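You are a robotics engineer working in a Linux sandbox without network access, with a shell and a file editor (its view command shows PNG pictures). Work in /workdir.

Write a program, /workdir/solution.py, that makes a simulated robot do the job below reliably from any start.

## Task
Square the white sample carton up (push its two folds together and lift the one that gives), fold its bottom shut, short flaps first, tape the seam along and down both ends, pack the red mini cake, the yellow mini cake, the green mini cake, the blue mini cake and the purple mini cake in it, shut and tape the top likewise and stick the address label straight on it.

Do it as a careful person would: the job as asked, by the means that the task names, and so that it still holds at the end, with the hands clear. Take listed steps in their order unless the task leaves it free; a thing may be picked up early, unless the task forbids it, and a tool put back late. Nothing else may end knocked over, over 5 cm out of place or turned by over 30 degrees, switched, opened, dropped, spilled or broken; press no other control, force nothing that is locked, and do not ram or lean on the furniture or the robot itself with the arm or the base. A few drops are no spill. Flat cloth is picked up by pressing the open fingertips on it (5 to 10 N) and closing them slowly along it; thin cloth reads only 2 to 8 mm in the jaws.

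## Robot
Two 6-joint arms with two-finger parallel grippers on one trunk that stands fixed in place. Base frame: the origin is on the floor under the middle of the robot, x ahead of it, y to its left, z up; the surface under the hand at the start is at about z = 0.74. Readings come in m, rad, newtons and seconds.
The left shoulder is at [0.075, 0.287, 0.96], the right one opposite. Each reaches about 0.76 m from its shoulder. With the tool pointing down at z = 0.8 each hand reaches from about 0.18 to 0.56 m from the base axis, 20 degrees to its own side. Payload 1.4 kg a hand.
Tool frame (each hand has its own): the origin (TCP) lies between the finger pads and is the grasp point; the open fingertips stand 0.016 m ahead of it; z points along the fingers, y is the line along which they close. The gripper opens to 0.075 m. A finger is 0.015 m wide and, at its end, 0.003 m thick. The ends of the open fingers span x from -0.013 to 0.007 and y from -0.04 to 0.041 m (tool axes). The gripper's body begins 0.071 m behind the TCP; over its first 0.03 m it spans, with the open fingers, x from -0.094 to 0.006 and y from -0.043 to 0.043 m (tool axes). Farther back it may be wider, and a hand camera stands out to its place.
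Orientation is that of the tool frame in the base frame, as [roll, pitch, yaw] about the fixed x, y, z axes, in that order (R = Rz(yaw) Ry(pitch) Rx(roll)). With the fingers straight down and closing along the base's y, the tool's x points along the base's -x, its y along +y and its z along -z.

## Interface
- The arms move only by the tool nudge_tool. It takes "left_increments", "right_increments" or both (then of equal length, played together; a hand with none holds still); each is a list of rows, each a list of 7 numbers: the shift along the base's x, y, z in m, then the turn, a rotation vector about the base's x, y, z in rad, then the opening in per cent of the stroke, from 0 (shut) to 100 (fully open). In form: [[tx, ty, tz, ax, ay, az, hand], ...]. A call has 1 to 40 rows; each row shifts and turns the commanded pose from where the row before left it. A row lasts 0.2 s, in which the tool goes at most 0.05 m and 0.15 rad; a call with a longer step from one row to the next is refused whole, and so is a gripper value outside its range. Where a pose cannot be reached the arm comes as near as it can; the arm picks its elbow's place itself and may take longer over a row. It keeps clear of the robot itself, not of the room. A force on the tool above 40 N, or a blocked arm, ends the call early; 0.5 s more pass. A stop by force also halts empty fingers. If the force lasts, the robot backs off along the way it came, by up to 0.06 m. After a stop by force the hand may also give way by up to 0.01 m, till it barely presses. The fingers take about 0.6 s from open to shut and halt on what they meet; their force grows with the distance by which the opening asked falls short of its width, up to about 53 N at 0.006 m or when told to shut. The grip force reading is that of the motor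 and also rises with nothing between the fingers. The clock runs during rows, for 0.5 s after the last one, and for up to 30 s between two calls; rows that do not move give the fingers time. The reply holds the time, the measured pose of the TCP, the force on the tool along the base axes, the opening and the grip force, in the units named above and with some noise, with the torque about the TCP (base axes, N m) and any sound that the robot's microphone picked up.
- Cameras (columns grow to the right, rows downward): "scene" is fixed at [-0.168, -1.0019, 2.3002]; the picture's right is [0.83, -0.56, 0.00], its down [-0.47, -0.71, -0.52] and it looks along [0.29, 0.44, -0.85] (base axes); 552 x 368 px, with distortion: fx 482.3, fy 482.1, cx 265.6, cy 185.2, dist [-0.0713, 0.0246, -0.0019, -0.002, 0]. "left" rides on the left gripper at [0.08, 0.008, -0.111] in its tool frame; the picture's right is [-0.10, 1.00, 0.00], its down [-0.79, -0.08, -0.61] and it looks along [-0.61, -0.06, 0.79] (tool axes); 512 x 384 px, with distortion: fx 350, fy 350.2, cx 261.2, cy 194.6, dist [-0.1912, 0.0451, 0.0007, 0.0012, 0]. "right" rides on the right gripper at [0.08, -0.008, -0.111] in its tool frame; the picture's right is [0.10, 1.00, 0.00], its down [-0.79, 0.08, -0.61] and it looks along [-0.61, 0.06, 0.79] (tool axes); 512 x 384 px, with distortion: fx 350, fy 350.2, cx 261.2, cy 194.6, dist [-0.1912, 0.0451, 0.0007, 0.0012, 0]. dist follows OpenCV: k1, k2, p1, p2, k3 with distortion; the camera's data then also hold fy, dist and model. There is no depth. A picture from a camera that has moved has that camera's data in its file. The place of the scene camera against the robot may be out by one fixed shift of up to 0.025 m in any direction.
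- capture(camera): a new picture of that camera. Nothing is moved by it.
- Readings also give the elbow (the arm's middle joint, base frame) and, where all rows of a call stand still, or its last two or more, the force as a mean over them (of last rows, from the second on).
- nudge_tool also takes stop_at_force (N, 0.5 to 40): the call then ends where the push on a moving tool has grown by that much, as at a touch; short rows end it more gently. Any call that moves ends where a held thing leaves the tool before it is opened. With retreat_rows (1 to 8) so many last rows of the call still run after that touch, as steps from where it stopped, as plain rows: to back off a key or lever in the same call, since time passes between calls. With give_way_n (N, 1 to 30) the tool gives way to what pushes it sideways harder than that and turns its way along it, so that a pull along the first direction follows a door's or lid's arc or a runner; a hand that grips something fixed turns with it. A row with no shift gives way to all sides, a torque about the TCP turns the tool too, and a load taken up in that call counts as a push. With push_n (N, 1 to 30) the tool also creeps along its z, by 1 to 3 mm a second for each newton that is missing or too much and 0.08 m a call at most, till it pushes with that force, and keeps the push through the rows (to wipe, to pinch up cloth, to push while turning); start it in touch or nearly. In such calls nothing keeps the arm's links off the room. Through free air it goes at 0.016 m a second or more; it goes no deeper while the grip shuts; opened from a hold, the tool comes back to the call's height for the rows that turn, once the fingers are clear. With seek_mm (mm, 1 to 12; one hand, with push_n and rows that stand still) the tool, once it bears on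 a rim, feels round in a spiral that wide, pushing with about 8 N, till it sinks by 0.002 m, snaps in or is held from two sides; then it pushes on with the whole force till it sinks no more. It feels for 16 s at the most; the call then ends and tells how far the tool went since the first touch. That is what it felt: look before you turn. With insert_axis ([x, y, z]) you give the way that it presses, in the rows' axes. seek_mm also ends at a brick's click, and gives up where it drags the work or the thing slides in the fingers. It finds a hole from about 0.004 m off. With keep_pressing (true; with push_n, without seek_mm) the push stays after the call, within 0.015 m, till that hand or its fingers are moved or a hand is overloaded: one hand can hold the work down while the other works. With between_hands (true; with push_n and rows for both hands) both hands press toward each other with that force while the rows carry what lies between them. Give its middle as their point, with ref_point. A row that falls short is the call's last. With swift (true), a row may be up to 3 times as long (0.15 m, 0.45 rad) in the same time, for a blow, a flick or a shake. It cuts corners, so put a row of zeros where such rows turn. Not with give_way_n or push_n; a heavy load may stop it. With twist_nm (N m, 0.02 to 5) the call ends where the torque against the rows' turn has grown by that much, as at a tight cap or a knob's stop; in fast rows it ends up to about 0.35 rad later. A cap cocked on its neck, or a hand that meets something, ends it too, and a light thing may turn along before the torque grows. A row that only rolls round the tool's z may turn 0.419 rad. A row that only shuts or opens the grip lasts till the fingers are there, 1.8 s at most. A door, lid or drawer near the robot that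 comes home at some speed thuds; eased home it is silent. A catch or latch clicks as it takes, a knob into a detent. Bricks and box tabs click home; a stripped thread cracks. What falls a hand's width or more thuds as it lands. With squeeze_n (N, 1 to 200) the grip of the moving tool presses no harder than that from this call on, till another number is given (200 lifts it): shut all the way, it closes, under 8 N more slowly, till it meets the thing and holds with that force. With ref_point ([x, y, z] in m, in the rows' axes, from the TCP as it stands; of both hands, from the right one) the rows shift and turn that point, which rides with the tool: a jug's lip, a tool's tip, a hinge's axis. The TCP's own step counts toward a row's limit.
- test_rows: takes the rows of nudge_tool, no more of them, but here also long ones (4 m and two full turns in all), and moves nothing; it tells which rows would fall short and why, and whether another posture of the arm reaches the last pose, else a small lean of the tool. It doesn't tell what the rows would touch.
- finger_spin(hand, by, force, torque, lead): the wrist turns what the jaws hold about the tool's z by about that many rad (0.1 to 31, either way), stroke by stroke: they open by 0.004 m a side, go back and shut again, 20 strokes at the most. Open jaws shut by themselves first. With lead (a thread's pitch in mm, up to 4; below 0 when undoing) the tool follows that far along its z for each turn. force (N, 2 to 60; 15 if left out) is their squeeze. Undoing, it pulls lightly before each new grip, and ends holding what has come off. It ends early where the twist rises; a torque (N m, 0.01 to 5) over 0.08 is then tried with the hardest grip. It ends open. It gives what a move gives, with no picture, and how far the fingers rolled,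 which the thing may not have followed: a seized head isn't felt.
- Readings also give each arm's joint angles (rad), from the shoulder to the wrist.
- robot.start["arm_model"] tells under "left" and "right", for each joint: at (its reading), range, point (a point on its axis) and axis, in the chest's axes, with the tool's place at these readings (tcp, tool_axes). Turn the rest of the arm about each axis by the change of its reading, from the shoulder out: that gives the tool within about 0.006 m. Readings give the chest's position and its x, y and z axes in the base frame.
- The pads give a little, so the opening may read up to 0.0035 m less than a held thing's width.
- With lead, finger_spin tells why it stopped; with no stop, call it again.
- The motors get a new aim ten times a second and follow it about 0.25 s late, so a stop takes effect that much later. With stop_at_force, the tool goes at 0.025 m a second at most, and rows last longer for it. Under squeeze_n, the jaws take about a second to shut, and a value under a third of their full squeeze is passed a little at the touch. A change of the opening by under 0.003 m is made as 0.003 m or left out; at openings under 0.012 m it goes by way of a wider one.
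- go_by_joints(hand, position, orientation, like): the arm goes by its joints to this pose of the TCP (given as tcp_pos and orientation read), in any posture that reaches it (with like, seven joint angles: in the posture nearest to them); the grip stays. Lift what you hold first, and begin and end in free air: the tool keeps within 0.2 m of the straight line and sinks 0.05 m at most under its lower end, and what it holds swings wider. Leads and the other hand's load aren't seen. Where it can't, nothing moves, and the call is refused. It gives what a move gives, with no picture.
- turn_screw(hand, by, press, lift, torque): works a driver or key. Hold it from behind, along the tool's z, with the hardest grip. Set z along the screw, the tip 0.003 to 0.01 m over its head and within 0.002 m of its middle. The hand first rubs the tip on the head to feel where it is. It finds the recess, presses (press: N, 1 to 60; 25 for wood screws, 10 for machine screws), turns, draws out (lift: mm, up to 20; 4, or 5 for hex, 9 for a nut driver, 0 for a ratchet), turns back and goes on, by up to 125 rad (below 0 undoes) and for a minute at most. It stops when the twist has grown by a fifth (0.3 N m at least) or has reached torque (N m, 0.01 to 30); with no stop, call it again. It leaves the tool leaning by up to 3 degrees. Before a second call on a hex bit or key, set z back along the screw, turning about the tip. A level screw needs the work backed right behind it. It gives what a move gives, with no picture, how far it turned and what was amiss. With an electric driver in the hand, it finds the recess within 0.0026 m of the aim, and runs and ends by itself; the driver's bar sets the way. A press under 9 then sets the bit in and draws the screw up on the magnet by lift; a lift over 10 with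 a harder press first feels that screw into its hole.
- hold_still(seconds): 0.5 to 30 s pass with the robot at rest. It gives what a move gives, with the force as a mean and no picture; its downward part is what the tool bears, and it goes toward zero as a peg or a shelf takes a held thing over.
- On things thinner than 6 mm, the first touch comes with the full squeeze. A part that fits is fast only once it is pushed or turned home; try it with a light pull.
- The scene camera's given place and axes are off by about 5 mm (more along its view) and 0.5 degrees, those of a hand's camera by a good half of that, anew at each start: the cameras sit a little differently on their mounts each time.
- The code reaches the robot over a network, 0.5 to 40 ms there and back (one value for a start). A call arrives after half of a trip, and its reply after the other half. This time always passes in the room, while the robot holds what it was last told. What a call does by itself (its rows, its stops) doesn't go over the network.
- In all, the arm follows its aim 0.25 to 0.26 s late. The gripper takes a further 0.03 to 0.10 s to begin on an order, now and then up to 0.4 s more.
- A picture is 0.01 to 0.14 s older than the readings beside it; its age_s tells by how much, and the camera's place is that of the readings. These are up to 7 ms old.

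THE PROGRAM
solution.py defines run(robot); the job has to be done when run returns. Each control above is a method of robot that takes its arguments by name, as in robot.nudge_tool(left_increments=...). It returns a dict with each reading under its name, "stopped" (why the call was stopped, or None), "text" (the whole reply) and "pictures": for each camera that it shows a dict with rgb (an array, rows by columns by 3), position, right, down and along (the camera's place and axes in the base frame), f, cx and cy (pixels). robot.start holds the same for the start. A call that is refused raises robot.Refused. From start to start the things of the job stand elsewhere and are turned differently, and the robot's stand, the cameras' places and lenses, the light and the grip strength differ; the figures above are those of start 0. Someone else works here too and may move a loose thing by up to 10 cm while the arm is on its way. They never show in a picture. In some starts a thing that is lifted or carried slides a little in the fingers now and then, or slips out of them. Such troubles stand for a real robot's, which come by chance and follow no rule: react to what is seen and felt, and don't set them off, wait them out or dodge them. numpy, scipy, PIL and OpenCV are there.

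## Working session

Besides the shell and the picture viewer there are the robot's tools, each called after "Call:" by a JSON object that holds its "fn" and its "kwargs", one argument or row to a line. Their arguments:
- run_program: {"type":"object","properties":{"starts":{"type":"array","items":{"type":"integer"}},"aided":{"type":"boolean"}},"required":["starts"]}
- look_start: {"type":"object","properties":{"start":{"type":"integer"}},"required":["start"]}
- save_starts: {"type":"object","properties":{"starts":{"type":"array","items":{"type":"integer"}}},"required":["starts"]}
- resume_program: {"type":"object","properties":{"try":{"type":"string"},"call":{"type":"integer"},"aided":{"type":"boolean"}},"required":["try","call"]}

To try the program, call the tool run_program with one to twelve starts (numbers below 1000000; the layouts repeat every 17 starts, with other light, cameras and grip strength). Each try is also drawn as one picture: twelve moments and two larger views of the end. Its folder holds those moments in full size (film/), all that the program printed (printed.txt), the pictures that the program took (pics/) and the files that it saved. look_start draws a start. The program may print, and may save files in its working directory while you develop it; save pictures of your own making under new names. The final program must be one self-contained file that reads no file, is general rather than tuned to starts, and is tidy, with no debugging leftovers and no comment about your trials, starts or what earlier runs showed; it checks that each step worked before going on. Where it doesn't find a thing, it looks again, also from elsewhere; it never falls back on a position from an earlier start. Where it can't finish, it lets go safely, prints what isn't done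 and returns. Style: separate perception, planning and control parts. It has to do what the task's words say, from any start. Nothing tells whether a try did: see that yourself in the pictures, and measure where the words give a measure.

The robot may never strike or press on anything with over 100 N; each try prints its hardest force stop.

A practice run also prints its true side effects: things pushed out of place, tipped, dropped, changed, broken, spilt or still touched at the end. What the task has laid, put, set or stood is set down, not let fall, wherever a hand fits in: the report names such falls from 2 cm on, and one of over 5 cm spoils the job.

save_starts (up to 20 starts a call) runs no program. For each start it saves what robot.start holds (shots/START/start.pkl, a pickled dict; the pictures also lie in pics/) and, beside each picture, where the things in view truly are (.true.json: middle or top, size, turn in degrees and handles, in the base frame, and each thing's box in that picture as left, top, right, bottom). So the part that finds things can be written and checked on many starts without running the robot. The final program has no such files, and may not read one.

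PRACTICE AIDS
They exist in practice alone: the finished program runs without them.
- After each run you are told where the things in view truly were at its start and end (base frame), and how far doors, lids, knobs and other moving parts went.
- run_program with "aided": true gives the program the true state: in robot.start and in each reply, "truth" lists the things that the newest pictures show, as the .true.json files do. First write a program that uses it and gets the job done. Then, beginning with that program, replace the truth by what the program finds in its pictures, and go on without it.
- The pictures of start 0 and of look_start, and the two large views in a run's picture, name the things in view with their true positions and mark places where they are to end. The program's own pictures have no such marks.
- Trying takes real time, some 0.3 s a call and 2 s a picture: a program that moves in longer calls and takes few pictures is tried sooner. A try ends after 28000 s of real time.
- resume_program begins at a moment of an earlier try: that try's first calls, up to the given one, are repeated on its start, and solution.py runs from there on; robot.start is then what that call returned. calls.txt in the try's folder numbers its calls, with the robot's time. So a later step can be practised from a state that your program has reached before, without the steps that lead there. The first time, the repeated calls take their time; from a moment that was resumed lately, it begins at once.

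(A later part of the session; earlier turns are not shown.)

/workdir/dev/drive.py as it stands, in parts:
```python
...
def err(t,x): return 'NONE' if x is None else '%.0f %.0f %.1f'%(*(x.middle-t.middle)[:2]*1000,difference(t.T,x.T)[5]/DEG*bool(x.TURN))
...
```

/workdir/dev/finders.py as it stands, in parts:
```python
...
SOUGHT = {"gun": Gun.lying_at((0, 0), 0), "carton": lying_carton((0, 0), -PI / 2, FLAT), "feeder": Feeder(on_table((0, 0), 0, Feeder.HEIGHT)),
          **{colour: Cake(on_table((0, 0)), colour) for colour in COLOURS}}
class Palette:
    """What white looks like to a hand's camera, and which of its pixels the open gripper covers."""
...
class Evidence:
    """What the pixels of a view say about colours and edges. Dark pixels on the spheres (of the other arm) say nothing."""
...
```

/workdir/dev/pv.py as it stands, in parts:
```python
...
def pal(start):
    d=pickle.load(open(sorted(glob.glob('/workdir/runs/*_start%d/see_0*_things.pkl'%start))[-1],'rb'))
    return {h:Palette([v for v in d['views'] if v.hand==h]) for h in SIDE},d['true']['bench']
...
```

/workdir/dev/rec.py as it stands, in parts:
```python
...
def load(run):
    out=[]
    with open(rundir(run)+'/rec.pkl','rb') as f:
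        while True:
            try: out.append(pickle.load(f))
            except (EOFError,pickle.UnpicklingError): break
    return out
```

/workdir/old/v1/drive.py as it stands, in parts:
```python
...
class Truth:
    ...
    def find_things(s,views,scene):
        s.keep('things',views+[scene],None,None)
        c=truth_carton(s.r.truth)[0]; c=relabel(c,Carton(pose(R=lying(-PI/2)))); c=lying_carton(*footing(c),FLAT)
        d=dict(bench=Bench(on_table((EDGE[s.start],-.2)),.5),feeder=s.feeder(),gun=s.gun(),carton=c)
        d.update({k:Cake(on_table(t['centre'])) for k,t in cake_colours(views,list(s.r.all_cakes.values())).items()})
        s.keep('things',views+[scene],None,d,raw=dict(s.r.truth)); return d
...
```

Call:
{"fn": "resume_program", "kwargs": {
  "try": "083_start238",
  "call": 124,
  "aided": true
}}

```text
start 238: the program ran to its end; ended at 240 s after 23 calls; force stops 0; side effects: none; picture: runs/084_start238/film.png
truly, at the start (base frame, m): white sample carton middle [0.352, -0.234, 0.742], turned -110.0 degrees; mini cake middle [0.302, 0.277, 0.76], turned -38.0 degrees; white sample carton inside top [0.311, -0.218, 0.828], turned -110.0 degrees; mini cake middle [0.262, 0.041, 0.76], turned -45.0 degrees; mini cake middle [0.376, -0.052, 0.76], turned 84.0 degrees; mini cake middle [0.437, 0.163, 0.76], turned -39.0 degrees; mini cake middle [0.333, 0.132, 0.76], turned -127.0 degrees; address label middle [0.555, -0.042, 0.815], turned -113.0 degrees; white sample carton left wall middle [0.365, -0.201, 0.749], turned to 2.0 degrees (shut 90.0, open 0.0); white sample carton left bottom flap middle [0.28, -0.17, 0.749], turned to 0.0 degrees (shut 90.0, open 0.0); white sample carton front bottom flap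 middle [0.264, -0.201, 0.742], turned to 0.0 degrees (shut 90.0, open 0.0); white sample carton left top flap middle [0.449, -0.232, 0.749], turned to 0.0 degrees (shut 90.0, open 0.0); white sample carton front top flap middle [0.44, -0.267, 0.742], turned to 0.0 degrees (shut 90.0, open 0.0); white sample carton back wall middle [0.293, -0.393, 0.752], turned to 178.0 degrees (shut 90.0, open 0.0); white sample carton back bottom flap middle [0.205, -0.36, 0.752], turned to 0.0 degrees (shut 90.0, open 0.0); white sample carton back top flap middle [0.381, -0.426, 0.752], turned to 0.0 degrees (shut 90.0, open 0.0)
truly, at the end (base frame, m): white sample carton middle [0.329, -0.242, 0.876], turned -70.0 degrees; mini cake middle [0.302, 0.277, 0.76], turned -38.0 degrees; white sample carton inside top [0.411, -0.212, 0.921], turned -70.0 degrees; mini cake middle [0.262, 0.041, 0.76], turned -45.0 degrees; mini cake middle [0.343, 0.049, 0.76], turned 114.0 degrees; mini cake middle [0.437, 0.163, 0.76], turned -39.0 degrees; mini cake middle [0.333, 0.132, 0.76], turned -127.0 degrees; address label middle [0.555, -0.042, 0.815], turned -113.0 degrees; white sample carton left bottom flap middle [0.37, -0.101, 0.966], turned to 0.1 degrees (shut 90.0, open 0.0); white sample carton front bottom flap middle [0.33, -0.241, 0.97], turned to 1.0 degrees (shut 90.0, open 0.0); white sample carton left wall middle [0.37, -0.101, 0.876], turned to 87.3 degrees (shut 90.0, open 0.0); white sample carton right bottom flap middle [0.454, -0.33, 0.966], turned to -0.2 degrees (shut 90.0, open 0.0); white sample carton back bottom flap middle [0.491, -0.19, 0.97], turned to 5.7 degrees (shut 90.0, open 0.0); white sample carton right wall middle [0.454, -0.33, 0.876],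 turned to 87.3 degrees (shut 90.0, open 0.0); white sample carton left top flap middle [0.371, -0.104, 0.787], turned to 4.1 degrees (shut 90.0, open 0.0); white sample carton back wall middle [0.495, -0.189, 0.876], turned to 92.7 degrees (shut 90.0, open 0.0)
truly, parts that move: white sample carton left wall turns from 90 (shut) to 0 (open) degrees: 2 at the start, 2 to 135 on the way, 87.3 at the end; white sample carton left bottom flap turns from 90 (shut) to 0 (open) degrees: 0 at the start, 0 to 0.1 on the way, 0.1 at the end; white sample carton front bottom flap turns from 90 (shut) to 0 (open) degrees: 0 at the start, 0 to 1.2 on the way, 1 at the end; white sample carton left top flap turns from 90 (shut) to 0 (open) degrees: 0 at the start, 0 to 15.2 on the way, 4.1 at the end; white sample carton front top flap turns from 90 (shut) to 0 (open) degrees: 0 at the start, 0 to 1.5 on the way, 1.5 at the end; white sample carton back wall turns from 90 (shut) to 0 (open) degrees: 178 at the start, 45 to 178 on the way, 92.7 at the end; white sample carton back bottom flap turns from 90 (shut) to 0 (open) degrees: 0 at the start, -18.7 to 20.8 on the way, 5.7 at the end; white sample carton back top flap turns from 90 (shut) to 0 (open) degrees: 0 at the start, -9.9 to 1.6 on the way, 0.7 at the end
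reached bottom
```

```bash
cd /workdir/dev; cut -c1-220 ../runs/084_start238/log.txt; cat finders.py
```

```text
SEE 135 drag at [ 0.377 -0.21   0.828] yaw -103.4 z[-0.97  0.23  0.  ] shear -1.3 LRNF 0 2 -2 2 / 0 0 0 0 off -3 0 -3.4 like 0.98 ERR 4 2 0.3 z-0 sh-0.4 fl -0 2 -3 2
SEE 147 stand_up at [ 0.416 -0.215  0.877] yaw -68.9 z[ 0. -0.  1.] shear 2.7 LRNF 0 2 -2 10 / 0 0 0 0 off -24 -5 1.1 like 0.93 ERR 4 1 0.9 z0 sh-0.0 fl -0 2 -3 4
DONE 147 upend t=240 real=65 cpu=14
from things import *


# =====================================================================================
# Perception: finding the things
# =====================================================================================
COLOURS = ("red", "yellow", "green", "blue", "purple")
HUES = {"red": (0, 14, 0.5), "brown": (30, 9, 0.56), "yellow": (47, 9, 0.56), "green": (100, 32, 0.3),
        "blue": (225, 18, 0.52), "purple": (302, 26, 0.33), "wood": (35, 14, 0.18)}
WOOD = vec(0.96, 0.85, 0.72)
SOUGHT = {"gun": Gun.lying_at((0, 0), 0), "carton": lying_carton((0, 0), -PI / 2, FLAT), "feeder": Feeder(on_table((0, 0), 0, Feeder.HEIGHT)),
          **{colour: Cake(on_table((0, 0)), colour) for colour in COLOURS}}


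class Palette:
    """What white looks like to a hand's camera, and which of its pixels the open gripper covers."""

    def __init__(self, views):
        grid = plane_grid(on_table((0, 0)), (0.3, 0.7), (-0.8, 0.4), 0.01)
        rgb = np.concatenate([view.sample(view.rgb, view.project(grid)).reshape(-1, 3) for view in views]) + 1.0
        r, g, b = np.log(rgb).T
        self.white = np.median(rgb[(rgb[:, 0] > 100) & (np.abs(r - b - 0.32) < 0.17) & (2 * g > r + b)], 0) / WOOD
        value = np.sort([(view.rgb / self.white).max(2) for view in views], 0)
        dark = cv2.morphologyEx(((value[-2] < 0.5) & (value[-4] < 0.4)).astype(np.uint8), cv2.MORPH_CLOSE, np.ones((15, 15)))
        self.gripper = cv2.dilate(dark, np.ones((9, 9))) > 0


class Evidence:
    """What the pixels of a view say about colours and edges. Dark pixels on the spheres (of the other arm) say nothing."""

    def __init__(self, view, palette, spheres=None, on_wood=None):
        self.view, self.maps = view, {}
        self.rgb = cv2.GaussianBlur((view.rgb / palette.white).astype(np.float32), (0, 0), 0.7)
        height, width = self.rgb.shape[:2]
        pixels = np.mgrid[1.5:height:4, 1.5:width:4][::-1].transpose(1, 2, 0)
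        rays = view.rays(pixels.reshape(-1, 2))
        rays /= np.linalg.norm(rays, axis=1)[:, None]

        def as_image(values):
            return cv2.resize(values.reshape(pixels.shape[:2]).astype(np.float32), (width, height))

        hidden = palette.gripper
        if spheres is not None:
            centres, radii = spheres[0][0] - view.eye, spheres[1] + 0.008
            behind = (rays @ centres.T > np.sqrt(np.maximum((centres ** 2).sum(1) - radii ** 2, 0))).any(1)
            hidden = hidden | (cv2.dilate(as_image(behind) * (self.rgb.max(2) < 0.5), np.ones((9, 9))) > 0)
        self.known = np.pad(~hidden[3:-3, 3:-3], 3).astype(np.float32)
        ground = view.eye + rays * ((TABLE_Z - view.eye[2]) / np.minimum(rays[:, 2:], -1e-6))
        self.on_wood = 1.0 if on_wood is None else as_image(on_wood(ground))

    def colour(self, name):
        """An image that is 1 where the view speaks for this colour and -1 where it speaks against it."""
        if name not in self.maps:
            hue, saturation, value = cv2.split(cv2.cvtColor(self.rgb, cv2.COLOR_RGB2HSV))
            if name == "white":
                pale = saturation < 0.18
                verdict = np.where(pale, 0.15 + 0.85 * self.on_wood, np.minimum(self.colour("brown"), 0)) * (value > 0.28)
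            elif name == "black":
                verdict = np.where((value < 0.45) & (saturation * value < 0.15), 1, -1)
            else:
                middle, spread, least = HUES[name]
                verdict = np.where((np.abs(wrap(hue - middle, 360)) < spread) & (saturation > least) & (saturation * value > 0.07), 1, -1)
            self.maps[name] = (verdict * self.known).astype(np.float32)
        return self.maps[name]

    def shades(self, blur):
        """Brightness, warmth and greenness, blurred."""
        if blur not in self.maps:
            mixture = np.array([[0.3, 0.4, 0.3], [1.5, 0, -1.5], [-0.75, 1.5, -0.75]], np.float32)
            self.maps[blur] = cv2.GaussianBlur(cv2.transform(np.log(self.rgb + 0.08), mixture), (0, 0), blur)
        return self.maps[blur]

    def colour_at(self, name, points):
        """The verdicts on a colour at points given by (row, column, xyz)."""
        return self.view.sample(self.colour(name), self.view.project(points))

    def edges_at(self, pieces, blur):
        """How clearly pieces of edge, given by (row, column, end, xyz), show; below 0 where they do not."""
        ends = self.view.project(pieces).astype(np.float32)
        first, along = ends[:, :, 0], ends[:, :, 1] - ends[:, :, 0]
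        across = along[..., ::-1] * np.float32([1, -1]) * (blur / (np.linalg.norm(along, axis=-1, keepdims=True) + 1e-6))
        spots = [first + part * along for part in (0.15, 0.5, 0.85)]
        steps = np.array([self.view.sample(self.shades(blur), uv + across) - self.view.sample(self.shades(blur), uv - across) for uv in spots])
        contrast = np.maximum(np.linalg.norm(steps.mean(0), axis=-1) - 0.7 * np.sqrt(steps.var(0).sum(-1)), 0)
        return (contrast / (contrast + 0.12) - 0.2) * self.view.sample(self.known, spots[0]) * self.view.sample(self.known, spots[2])


class Outline:
    """Spots on the faces and pieces of the edges of a thing that can be seen from an eye."""
    EDGE_WIDTH = 0.04

    def __init__(self, thing, eye, solids=None, count=26):
        solids = solids or thing.solids()
        step = 2 * thing.SIZE / count
        screen = pose(thing.middle, frame(thing.middle - eye, x=(0.31, 0.53, 0.17)))
        rays = plane_grid(screen, (-thing.SIZE, thing.SIZE), (-thing.SIZE, thing.SIZE), step).reshape(-1, 3) - eye
        pieces = np.concatenate([solid.edges() for solid in solids])
        reach = np.array([solid.hit(eye, np.r_[rays, pieces.mean(1) - eye]) for solid in solids])
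        nearest, colours = reach.min(0), np.array([solid.colour for solid in solids])[reach[:, :len(rays)].argmin(0)]
        self.pieces, nearest = pieces[nearest[len(rays):] > 0.998], nearest[:len(rays)]
        self.spots = {colour: eye + rays[chosen] * nearest[chosen, None] for colour in set(colours)
                      for chosen in [(colours == colour) & np.isfinite(nearest)] if chosen.any()}
        self.area = step ** 2
        ends = (self.pieces - eye) @ screen[:3, :3]
        ends = ends[..., :2] / ends[..., 2:]
        length = np.linalg.norm(ends[:, 1] - ends[:, 0], axis=1) + 1e-9
        along, offset = (ends[:, 1] - ends[:, 0]) / length[:, None], ends.mean(1)[:, None] - ends.mean(1)
        overlap = ((along @ along.T) ** 8 * np.exp(-((offset * along[:, ::-1] * (1, -1)).sum(2) / 0.012) ** 2)
                   * np.maximum(1 - np.abs((offset * along).sum(2)) / length, 0))
        self.edge_areas = self.EDGE_WIDTH * np.minimum(length * norm(thing.middle - eye), 0.04) / np.maximum(overlap.sum(1), 1)

    def agreement(self, evidence, moves, blur=None):
        """For each of the moves, the area (m2) of the thing that the evidence then speaks for; with a blur, edges count too."""
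        def after(points):
            return (points.reshape(-1, 3) @ moves[:, :3, :3].transpose(0, 2, 1) + moves[:, None, :3, 3]).reshape(len(moves), *points.shape)

        total = self.area * sum(evidence.colour_at(colour, after(spots)).sum(1) for colour, spots in self.spots.items())
        if blur and len(self.pieces):
            total = total + evidence.edges_at(after(self.pieces), blur) @ self.edge_areas
        return total


def slides(about, xs, ys, angles):
    """All moves along the table by these shifts and turns."""
    x, y, angle = (values.ravel() for values in np.meshgrid(xs, ys, angles))
    moves = np.tile(np.eye(4), (len(x), 1, 1))
    moves[:, :3, :3] = turns(2, angle)
    moves[:, :3, 3] = about - moves[:, :3, :3] @ about + np.c_[x, y, 0 * x]
    return moves


def around(reach, step):
    return np.arange(-round(reach / step), round(reach / step) + 1) * step


def agreement(thing, evidences, blur, moves=np.eye(4)[None]):
    solids = thing.solids()
    return sum(Outline(thing, evidence.view.eye, solids).agreement(evidence, moves, blur) for evidence in evidences)


def nudged(thing, evidences, step, blur):
    """The thing slid to the nearest place where it agrees best with the pictures."""
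    for _ in range(3):
        steps = around(2 * step, step)
        moves = slides(thing.middle, steps, steps, steps / (0.6 * thing.SIZE) if thing.TURN else [0])
        last, thing = thing, thing.moved_to(moves[agreement(thing, evidences, blur, moves).argmax()] @ thing.T)
        if separation(last, thing) < 1.9 * step:
            break
    return thing


def rough_places(thing, evidences, reach, turn, count, eye=None, free=None):
    """The likeliest distinct places of a thing, by colours alone, within a reach (x, y) and a turn of where it is thought to be."""
    step = 0.008 + 0.04 * thing.SIZE
    moves = slides(thing.middle, around(reach[0], step), around(reach[1], step), around(turn, step / (0.6 * thing.SIZE)))
    if free:
        moves = moves[free((moves @ np.r_[thing.middle, 1])[:, :3])]
    scores = np.zeros(len(moves))
    for evidence in evidences:
        outline = Outline(thing, evidence.view.eye if eye is None else eye, count=18)
        shown = np.flatnonzero(evidence.view.shows(evidence.view.project((moves @ np.r_[thing.middle, 1])[:, :3]), -80))
        for chosen in np.array_split(shown, len(shown) // 2000 + 1) if len(shown) else ():
            scores[chosen] += outline.agreement(evidence, moves[chosen])
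    marks, places = np.concatenate([moves @ np.r_[thing.middle + 0.5 * thing.SIZE * side * EX, 1] for side in (-1, 1)], 1), []
    for _ in range(count):
        places.append(thing.moved_to(moves[scores.argmax()] @ thing.T))
        scores[np.linalg.norm(marks - marks[scores.argmax()], axis=1) < 3 * step] = -9
    return places


def likeness(thing, evidences, shown=0.6):
    """The share of a thing's surface that has its colours, of what the pictures show; that counts as no less than `shown` of one view."""
    spots = [(evidence, colour, points[None]) for evidence in evidences for colour, points in Outline(thing, evidence.view.eye).spots.items()]
    fitting = np.concatenate([evidence.colour_at(colour, points)[0] > 0 for evidence, colour, points in spots])
    visible = sum(evidence.view.sample(evidence.known, evidence.view.project(points)).sum() for evidence, _, points in spots)
    return fitting.sum() / max(visible, shown * len(fitting) / len(evidences))


def find(thing, evidences, reach=0.12, turn=35 * DEG, shown=0.6):
    """A rigid thing near where it is thought to be, or None."""
    found = rough_places(thing, evidences, (reach, reach), min(turn, thing.TURN), 2)
    for step, blur in ((0.004, 3), (0.001, 1.2)):
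        found = [nudged(thing, evidences, step, blur) for thing in found]
    thing = max(found, key=lambda thing: agreement(thing, evidences, 1.2))
    return thing if likeness(thing, evidences, shown) > 0.6 else None


def find_nose(nose, grip, evidences):
    """The nose of the gun in the hand, or None. Between the fingers the gun may lean about their closing line, and slide."""
    for reach, step, blur in ((0.03, 0.003, 3), (0.004, 0.001, 1.2)):
        plane = nose.T @ pose(grip[:3, 3], rx(PI / 2))
        moves = plane @ slides(vec(0, 0, 0), around(reach, step), [0], around(reach, step) / grip[0, 3]) @ inv(plane)
        nose = nose.moved_to(moves[agreement(nose, evidences, blur, moves).argmax()] @ nose.T)
    return nose if likeness(nose, evidences, 0.3) > 0.6 else None


def seam_offset(carton, evidences):
    """How far to the side of its known place the right end of the seam shows, which is the camera's own error."""
    seen = nudged(nudged(carton, evidences, 0.002, 2), evidences, 0.001, 1.3)
    return np.clip(tf(inv(carton.T), seen.at(END, 0, 0))[1], -0.006, 0.006) * carton.T[:3, 1]


def reshaped(carton, expected, evidences, reach, turn, step, blur):
    """The carton with the shear and the flap angles, within a reach of its own, that agree best with the pictures."""
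    def worth(variant):
        surprise = sum(abs(variant.flaps[key] - expected.flaps[key]) for key in variant.flaps) + abs(variant.shear - expected.shear)
        return agreement(variant, evidences, blur) - 0.002 * surprise

    if carton.shut:
        return nudged(carton.closed(), evidences, step, blur)
    shears = np.unique(np.minimum(carton.shear + around(reach / 2.5, turn / 1.5), FLAT))
    carton = max((nudged(carton.sheared(shear), evidences, step, blur) for shear in shears), key=worth)
    for key in () if carton.shear > 60 * DEG else LONG_FLAPS + SHORT_FLAPS:
        angles = np.unique(np.clip(carton.flaps[key] + around(reach, turn), -60 * DEG, (80 if key in LONG_FLAPS else 104) * DEG))
        carton = max((carton.folded({key: angle}) for angle in angles), key=worth)
    return nudged(carton, evidences, step, blur)


def find_carton(guesses, evidences):
    """The carton, starting from guesses of its state; the first is the likeliest."""
    results = []
    for guess in guesses:
        found = [nudged(carton, evidences, 0.006, 4) for carton in [guess] + rough_places(guess, evidences, (0.13, 0.13), 35 * DEG, 2)]
        carton = max(found, key=lambda carton: agreement(carton, evidences, 4))
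        for reach, turn, step, blur in ((48, 8, 0.004, 3), (32, 4, 0.002, 2), (4, 2, 0.001, 1.3)):
            carton = reshaped(carton, guess, evidences, reach * DEG, turn * DEG, step, blur)
        results.append(carton)
    return max(results, key=lambda carton: agreement(carton, evidences, 1.3) + 0.005 * (carton is results[0])
               + 0.05 * carton.shut * taped_share(carton, evidences, -0.115, 0.115))


def find_border(evidences, T, reach, turn, half_length, inner, outer):
    """The frame, near T, of a straight border on the table with one colour (name, sign) behind it and another before it."""
    moves = T @ slides(vec(0, 0, 0), around(reach[0], 0.005), around(reach[1], 0.02), around(turn, 0.004 / half_length))
    band = np.array([(x, y, 0, 1) for x in (0.003, 0.012, 0.03) for y in np.linspace(-half_length, half_length, 14)])
    scores = 0
    for (colour, sign), side in ((inner, 1), (outer, -1)):
        points = ((band * (side, 1, 1, 1)) @ moves.transpose(0, 2, 1))[..., :3]
        scores = scores + sign * np.tanh(sum(evidence.colour_at(colour, points) for evidence in evidences) / 2).sum(1)
    return moves[scores.argmax()]


def showing(evidences, point):
    return [evidence for evidence in evidences if evidence.view.shows(evidence.view.project(point), -30)]


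def has_left(thing, evidence):
    """Whether bare wood shows where a thing is thought to be."""
    spots = Outline(thing, evidence.view.eye).spots
    return np.concatenate([(evidence.colour_at("wood", points[None]) > 0) & (evidence.colour_at(colour, points[None]) < 0)
                           for colour, points in spots.items()], 1).mean() > 0.6


def has_moved(thing, evidences):
    """Whether the pictures speak clearly for another place of a large thing than the one where it is thought to be."""
    found = find(thing, evidences, shown=0.2) or thing
    return separation(found, thing) > 0.025 and agreement(found, evidences, 3) > 1.1 * agreement(nudged(thing, evidences, 0.002, 3), evidences, 3)


def find_moved(things, evidences):
    """Those of the named things that have left their places and show elsewhere."""
    moved_things = {}
    for name, thing in things.items():
        views = [evidence for evidence in evidences if has_left(thing, evidence)]
        found = find(thing, views, shown=0.8) if views else None
        if found and separation(found, thing) > 0.02:
            moved_things[name] = found
    return moved_things


def stays(thing, evidences):
    """Whether what little the pictures show of a thing is where it is thought to be."""
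    return likeness(thing, evidences, 0.05) > 0.6


def find_anywhere(thing, evidences, bench, others):
    """A rigid thing anywhere on the bench beside the other things, from views of the whole table, or None."""
    def free(points):
        return np.all([np.abs(bench.inside(points) - 0.3) < 0.3] + [block.distance(points) > 0.018 for other in others for block in other.blocks()], 0)

    thing = thing.moved_to(shifted(thing.T, np.r_[vec(0.48, -0.2) - thing.middle[:2], 0]))
    places = rough_places(thing, evidences, (0.32, 0.68), thing.TURN, 3 if thing.TURN else 6, thing.middle + 2 * EZ, free)
    found = [find(place, showing(evidences, place.middle), 0.02, 10 * DEG) for place in places if showing(evidences, place.middle)]
    return max((thing for thing in found if thing and free(thing.middle)),
               key=lambda thing: agreement(thing, showing(evidences, thing.middle), 1.2), default=None)


def find_things(evidences):
    """Whatever views of the whole table show of the things as they are laid out for the job."""
    bench = Bench(find_border(evidences, on_table((0.28, -0.2)), (0.2, 0), 16 * DEG, 0.55, ("wood", 1), ("wood", -1)))
    board = Board(find_border(evidences, bench.T @ pose((0.52, 0, 0)), (0.08, 0.22), 12 * DEG, 0.2, ("white", 1), ("wood", 1)))
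    things = {"bench": bench, "board": board}
    for name, thing in SOUGHT.items():
        thing = find_anywhere(thing, evidences, bench, things.values())
        if thing:
            things[name] = thing
    return things


def share(colour, evidences, T, x_range, y_range):
    """The share of a rectangle in the xy plane of T that has the colour, in the view from its z side that shows most of that.
    Up to half of the rectangle may be hidden."""
    grid = plane_grid(T, x_range, y_range, 0.003)
    return max([(evidence.colour_at(colour, grid) > 0).mean() / max(evidence.view.sample(evidence.known, evidence.view.project(grid)).mean(), 0.5)
                for evidence in evidences if unit(evidence.view.eye - T[:3, 3]) @ T[:3, 2] > 0.2], default=0)


def holds(carton, colour, evidences):
    """Whether the top of a cake shows inside the open carton."""
    return share(colour, evidences, carton.T @ pose((FLOOR + 0.035) * EZ), (-0.115, 0.115), (-0.08, 0.08)) > 0.015


def taped_share(carton, evidences, first, last):
    """The share of the seam between two places along it on which tape shows."""
    return share("brown", evidences, carton.T @ pose(TOP * EZ), (first, last), (-0.007, 0.008))


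def taped_depth(carton, evidences, side):
    """How far the tape reaches down an end wall."""
    wall = carton.T @ pose((side * END, 0, TOP), frame(side * EX, x=-EZ))
    depths = np.arange(0.015, 0.05, 0.003)
    return next((depth for depth in depths if share("brown", evidences, wall, (depth, depth + 0.001), (-0.05, 0.05)) < 0.25), depths[-1])
```

```bash
cd /workdir/dev; cat pv.py; cat > /tmp/x.py <<'E'
from drive import *
import sys
fs=sorted(glob.glob('/workdir/runs/*/see_0*things.pkl'))[int(sys.argv[1])::2]
for f in fs[-7:]:
    d=pickle.load(open(f,'rb')); views=d['views']; pal={h:Palette([v for v in views if v.hand==h]) for h in SIDE}
    t0=time.time(); th=find_things([Evidence(v,pal[v.hand]) for v in views])
    print(f.split('/')[-2],'%.0fs'%(time.time()-t0),*['%s[%s]'%(k[:3],err(d['true'][k],th.get(k))) for k in SOUGHT if d['true'].get(k)],flush=True)
E
(./py /tmp/x.py 0 & ./py /tmp/x.py 1; wait) | sort | sed 's/ 0.0\]/]/g; s/ -0.0\]/]/g'
```

```text
"""perception evaluation helpers"""
from drive import *
import finders as F
def surveys(): return sorted(glob.glob('/workdir/runs/067*/see_052*'))+sorted(glob.glob('/workdir/runs/045*/see_052*'))
@functools.lru_cache(None)
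def pal(start):
    d=pickle.load(open(sorted(glob.glob('/workdir/runs/*_start%d/see_0*_things.pkl'%start))[-1],'rb'))
    return {h:Palette([v for v in d['views'] if v.hand==h]) for h in SIDE},d['true']['bench']
def sample(f):
    f=f if f[0]=='/' else sorted(glob.glob('/workdir/runs/'+f))[-1]
    d=pickle.load(open(f,'rb')); P,b=pal(int(f.split('_start')[1].split('/')[0])); A=dict(zip(SIDE,d.get('arms',(None,None))))
    d['ev']=[Evidence(v,P[v.hand],A[OTHER[v.hand]],(lambda p:np.abs(b.inside(p)-.25)<.25) if d['kind']=='carton' else None) for v in d['views'] if v.hand]; return d
def overlay(e,things,cols=((0,255,0),(0,0,255),(255,0,0)),sc=1.):
    im=e.view.rgb[...,::-1].copy(); im[e.known==0,0]=110; im=cv2.resize(im,None,fx=sc,fy=sc,interpolation=cv2.INTER_AREA if sc<1 else cv2.INTER_CUBIC)
    for t,c in zip(things,itertools.cycle(cols)):
        if t is None: continue
        for a,b in (e.view.project(Outline(t,e.view.eye).pieces)+.5)*sc-.5:
            if min(a.min(),b.min())>-300: cv2.line(im,tuple(((.8*a+.2*b)*16).astype(int).tolist()),tuple(((.2*a+.8*b)*16).astype(int).tolist()),c,1,cv2.LINE_AA,4)
    return im
def sheet(ims,cols):
    ims=list(ims)
    while len(ims)%cols: ims.append(ims[0]*0)
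    cv2.imwrite('/workdir/tmp/m.png',np.vstack([np.hstack(ims[i:i+cols]) for i in range(0,len(ims),cols)]))
072_start136 26s gun[6 6 0.9] car[5 2 0.9] fee[1 3 0.1] red[2 -1] yel[3 1] gre[2 3] blu[-1 1] pur[1 1]
072_start146 29s gun[-6 1 -0.1] car[-2 -0 -0.2] fee[-2 -4 -0.5] red[2 -3] yel[-0 -1] gre[-1 -2] blu[-2 -5] pur[-2 -3]
073_start143 28s gun[-1 8] car[1 3 0.3] fee[-5 2] red[-5 0] yel[-5 3] gre[-4 2] blu[-4 1] pur[-4 -1]
073_start148 28s gun[10 8 0.3] car[10 4 0.7] fee[4 6 1.2] red[3 2] yel[4 3] gre[6 4] blu[2 3] pur[4 6]
074_start141 30s gun[2 4 -0.2] car[6 1 -0.2] fee[3 1 -0.4] red[4 2] yel[3 1] gre[4 2] blu[2 1] pur[2 2]
074_start151 28s gun[0 3 0.6] car[1 -0 0.5] fee[-2 -0 -0.4] red[-2 -0] yel[-1 -1] gre[-1 -1] blu[-3 0] pur[-2 0]
078_start147 30s gun[1 4 0.2] car[2 1] fee[0 1 0.9] red[-1 1] yel[1 1] gre[-1 1] blu[-1 2] pur[-0 2]
078_start149 31s gun[-16 8 1.0] car[-8 0 -0.4] fee[-8 -2 -0.1] red[-2 -0] yel[-3 1] gre[-5 2] blu[-4 0] pur[-8 -0]
082_start150 30s gun[-3 2 0.6] car[0 1] fee[-3 0 -1.0] red[-1 1] yel[-0 -1] gre[-1 1] blu[-0 0] pur[-1 -0]
082_start163 27s gun[-6 -1 -0.3] car[-3 -1 -0.2] fee[-3 -4 -0.5] red[1 -3] yel[-1 -1] gre[-2 -2] blu[-3 -4] pur[-3 -3]
083_start201 30s gun[-2 1] car[-1 -1] fee[-4 1] red[-1 0] yel[-1 -1] gre[-2 -0] blu[-1 -0] pur[-1 -0]
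083_start209 27s gun[4 2 -0.2] car[6 -0 -0.2] fee[4 1 0.6] red[4 1] yel[4 0] gre[5 1] blu[3 -0] pur[3 1]
083_start222 28s gun[1 4] car[4 1 0.2] fee[0 3 -0.9] red[1 -0] yel[1 1] gre[1 2] blu[0 1] pur[0 1]
083_start238 25s gun[6 7 0.9] car[6 3 0.1] fee[2 4 0.1] red[-72 329] yel[3 2] gre[3 3] blu[0 2] pur[1 2]
```

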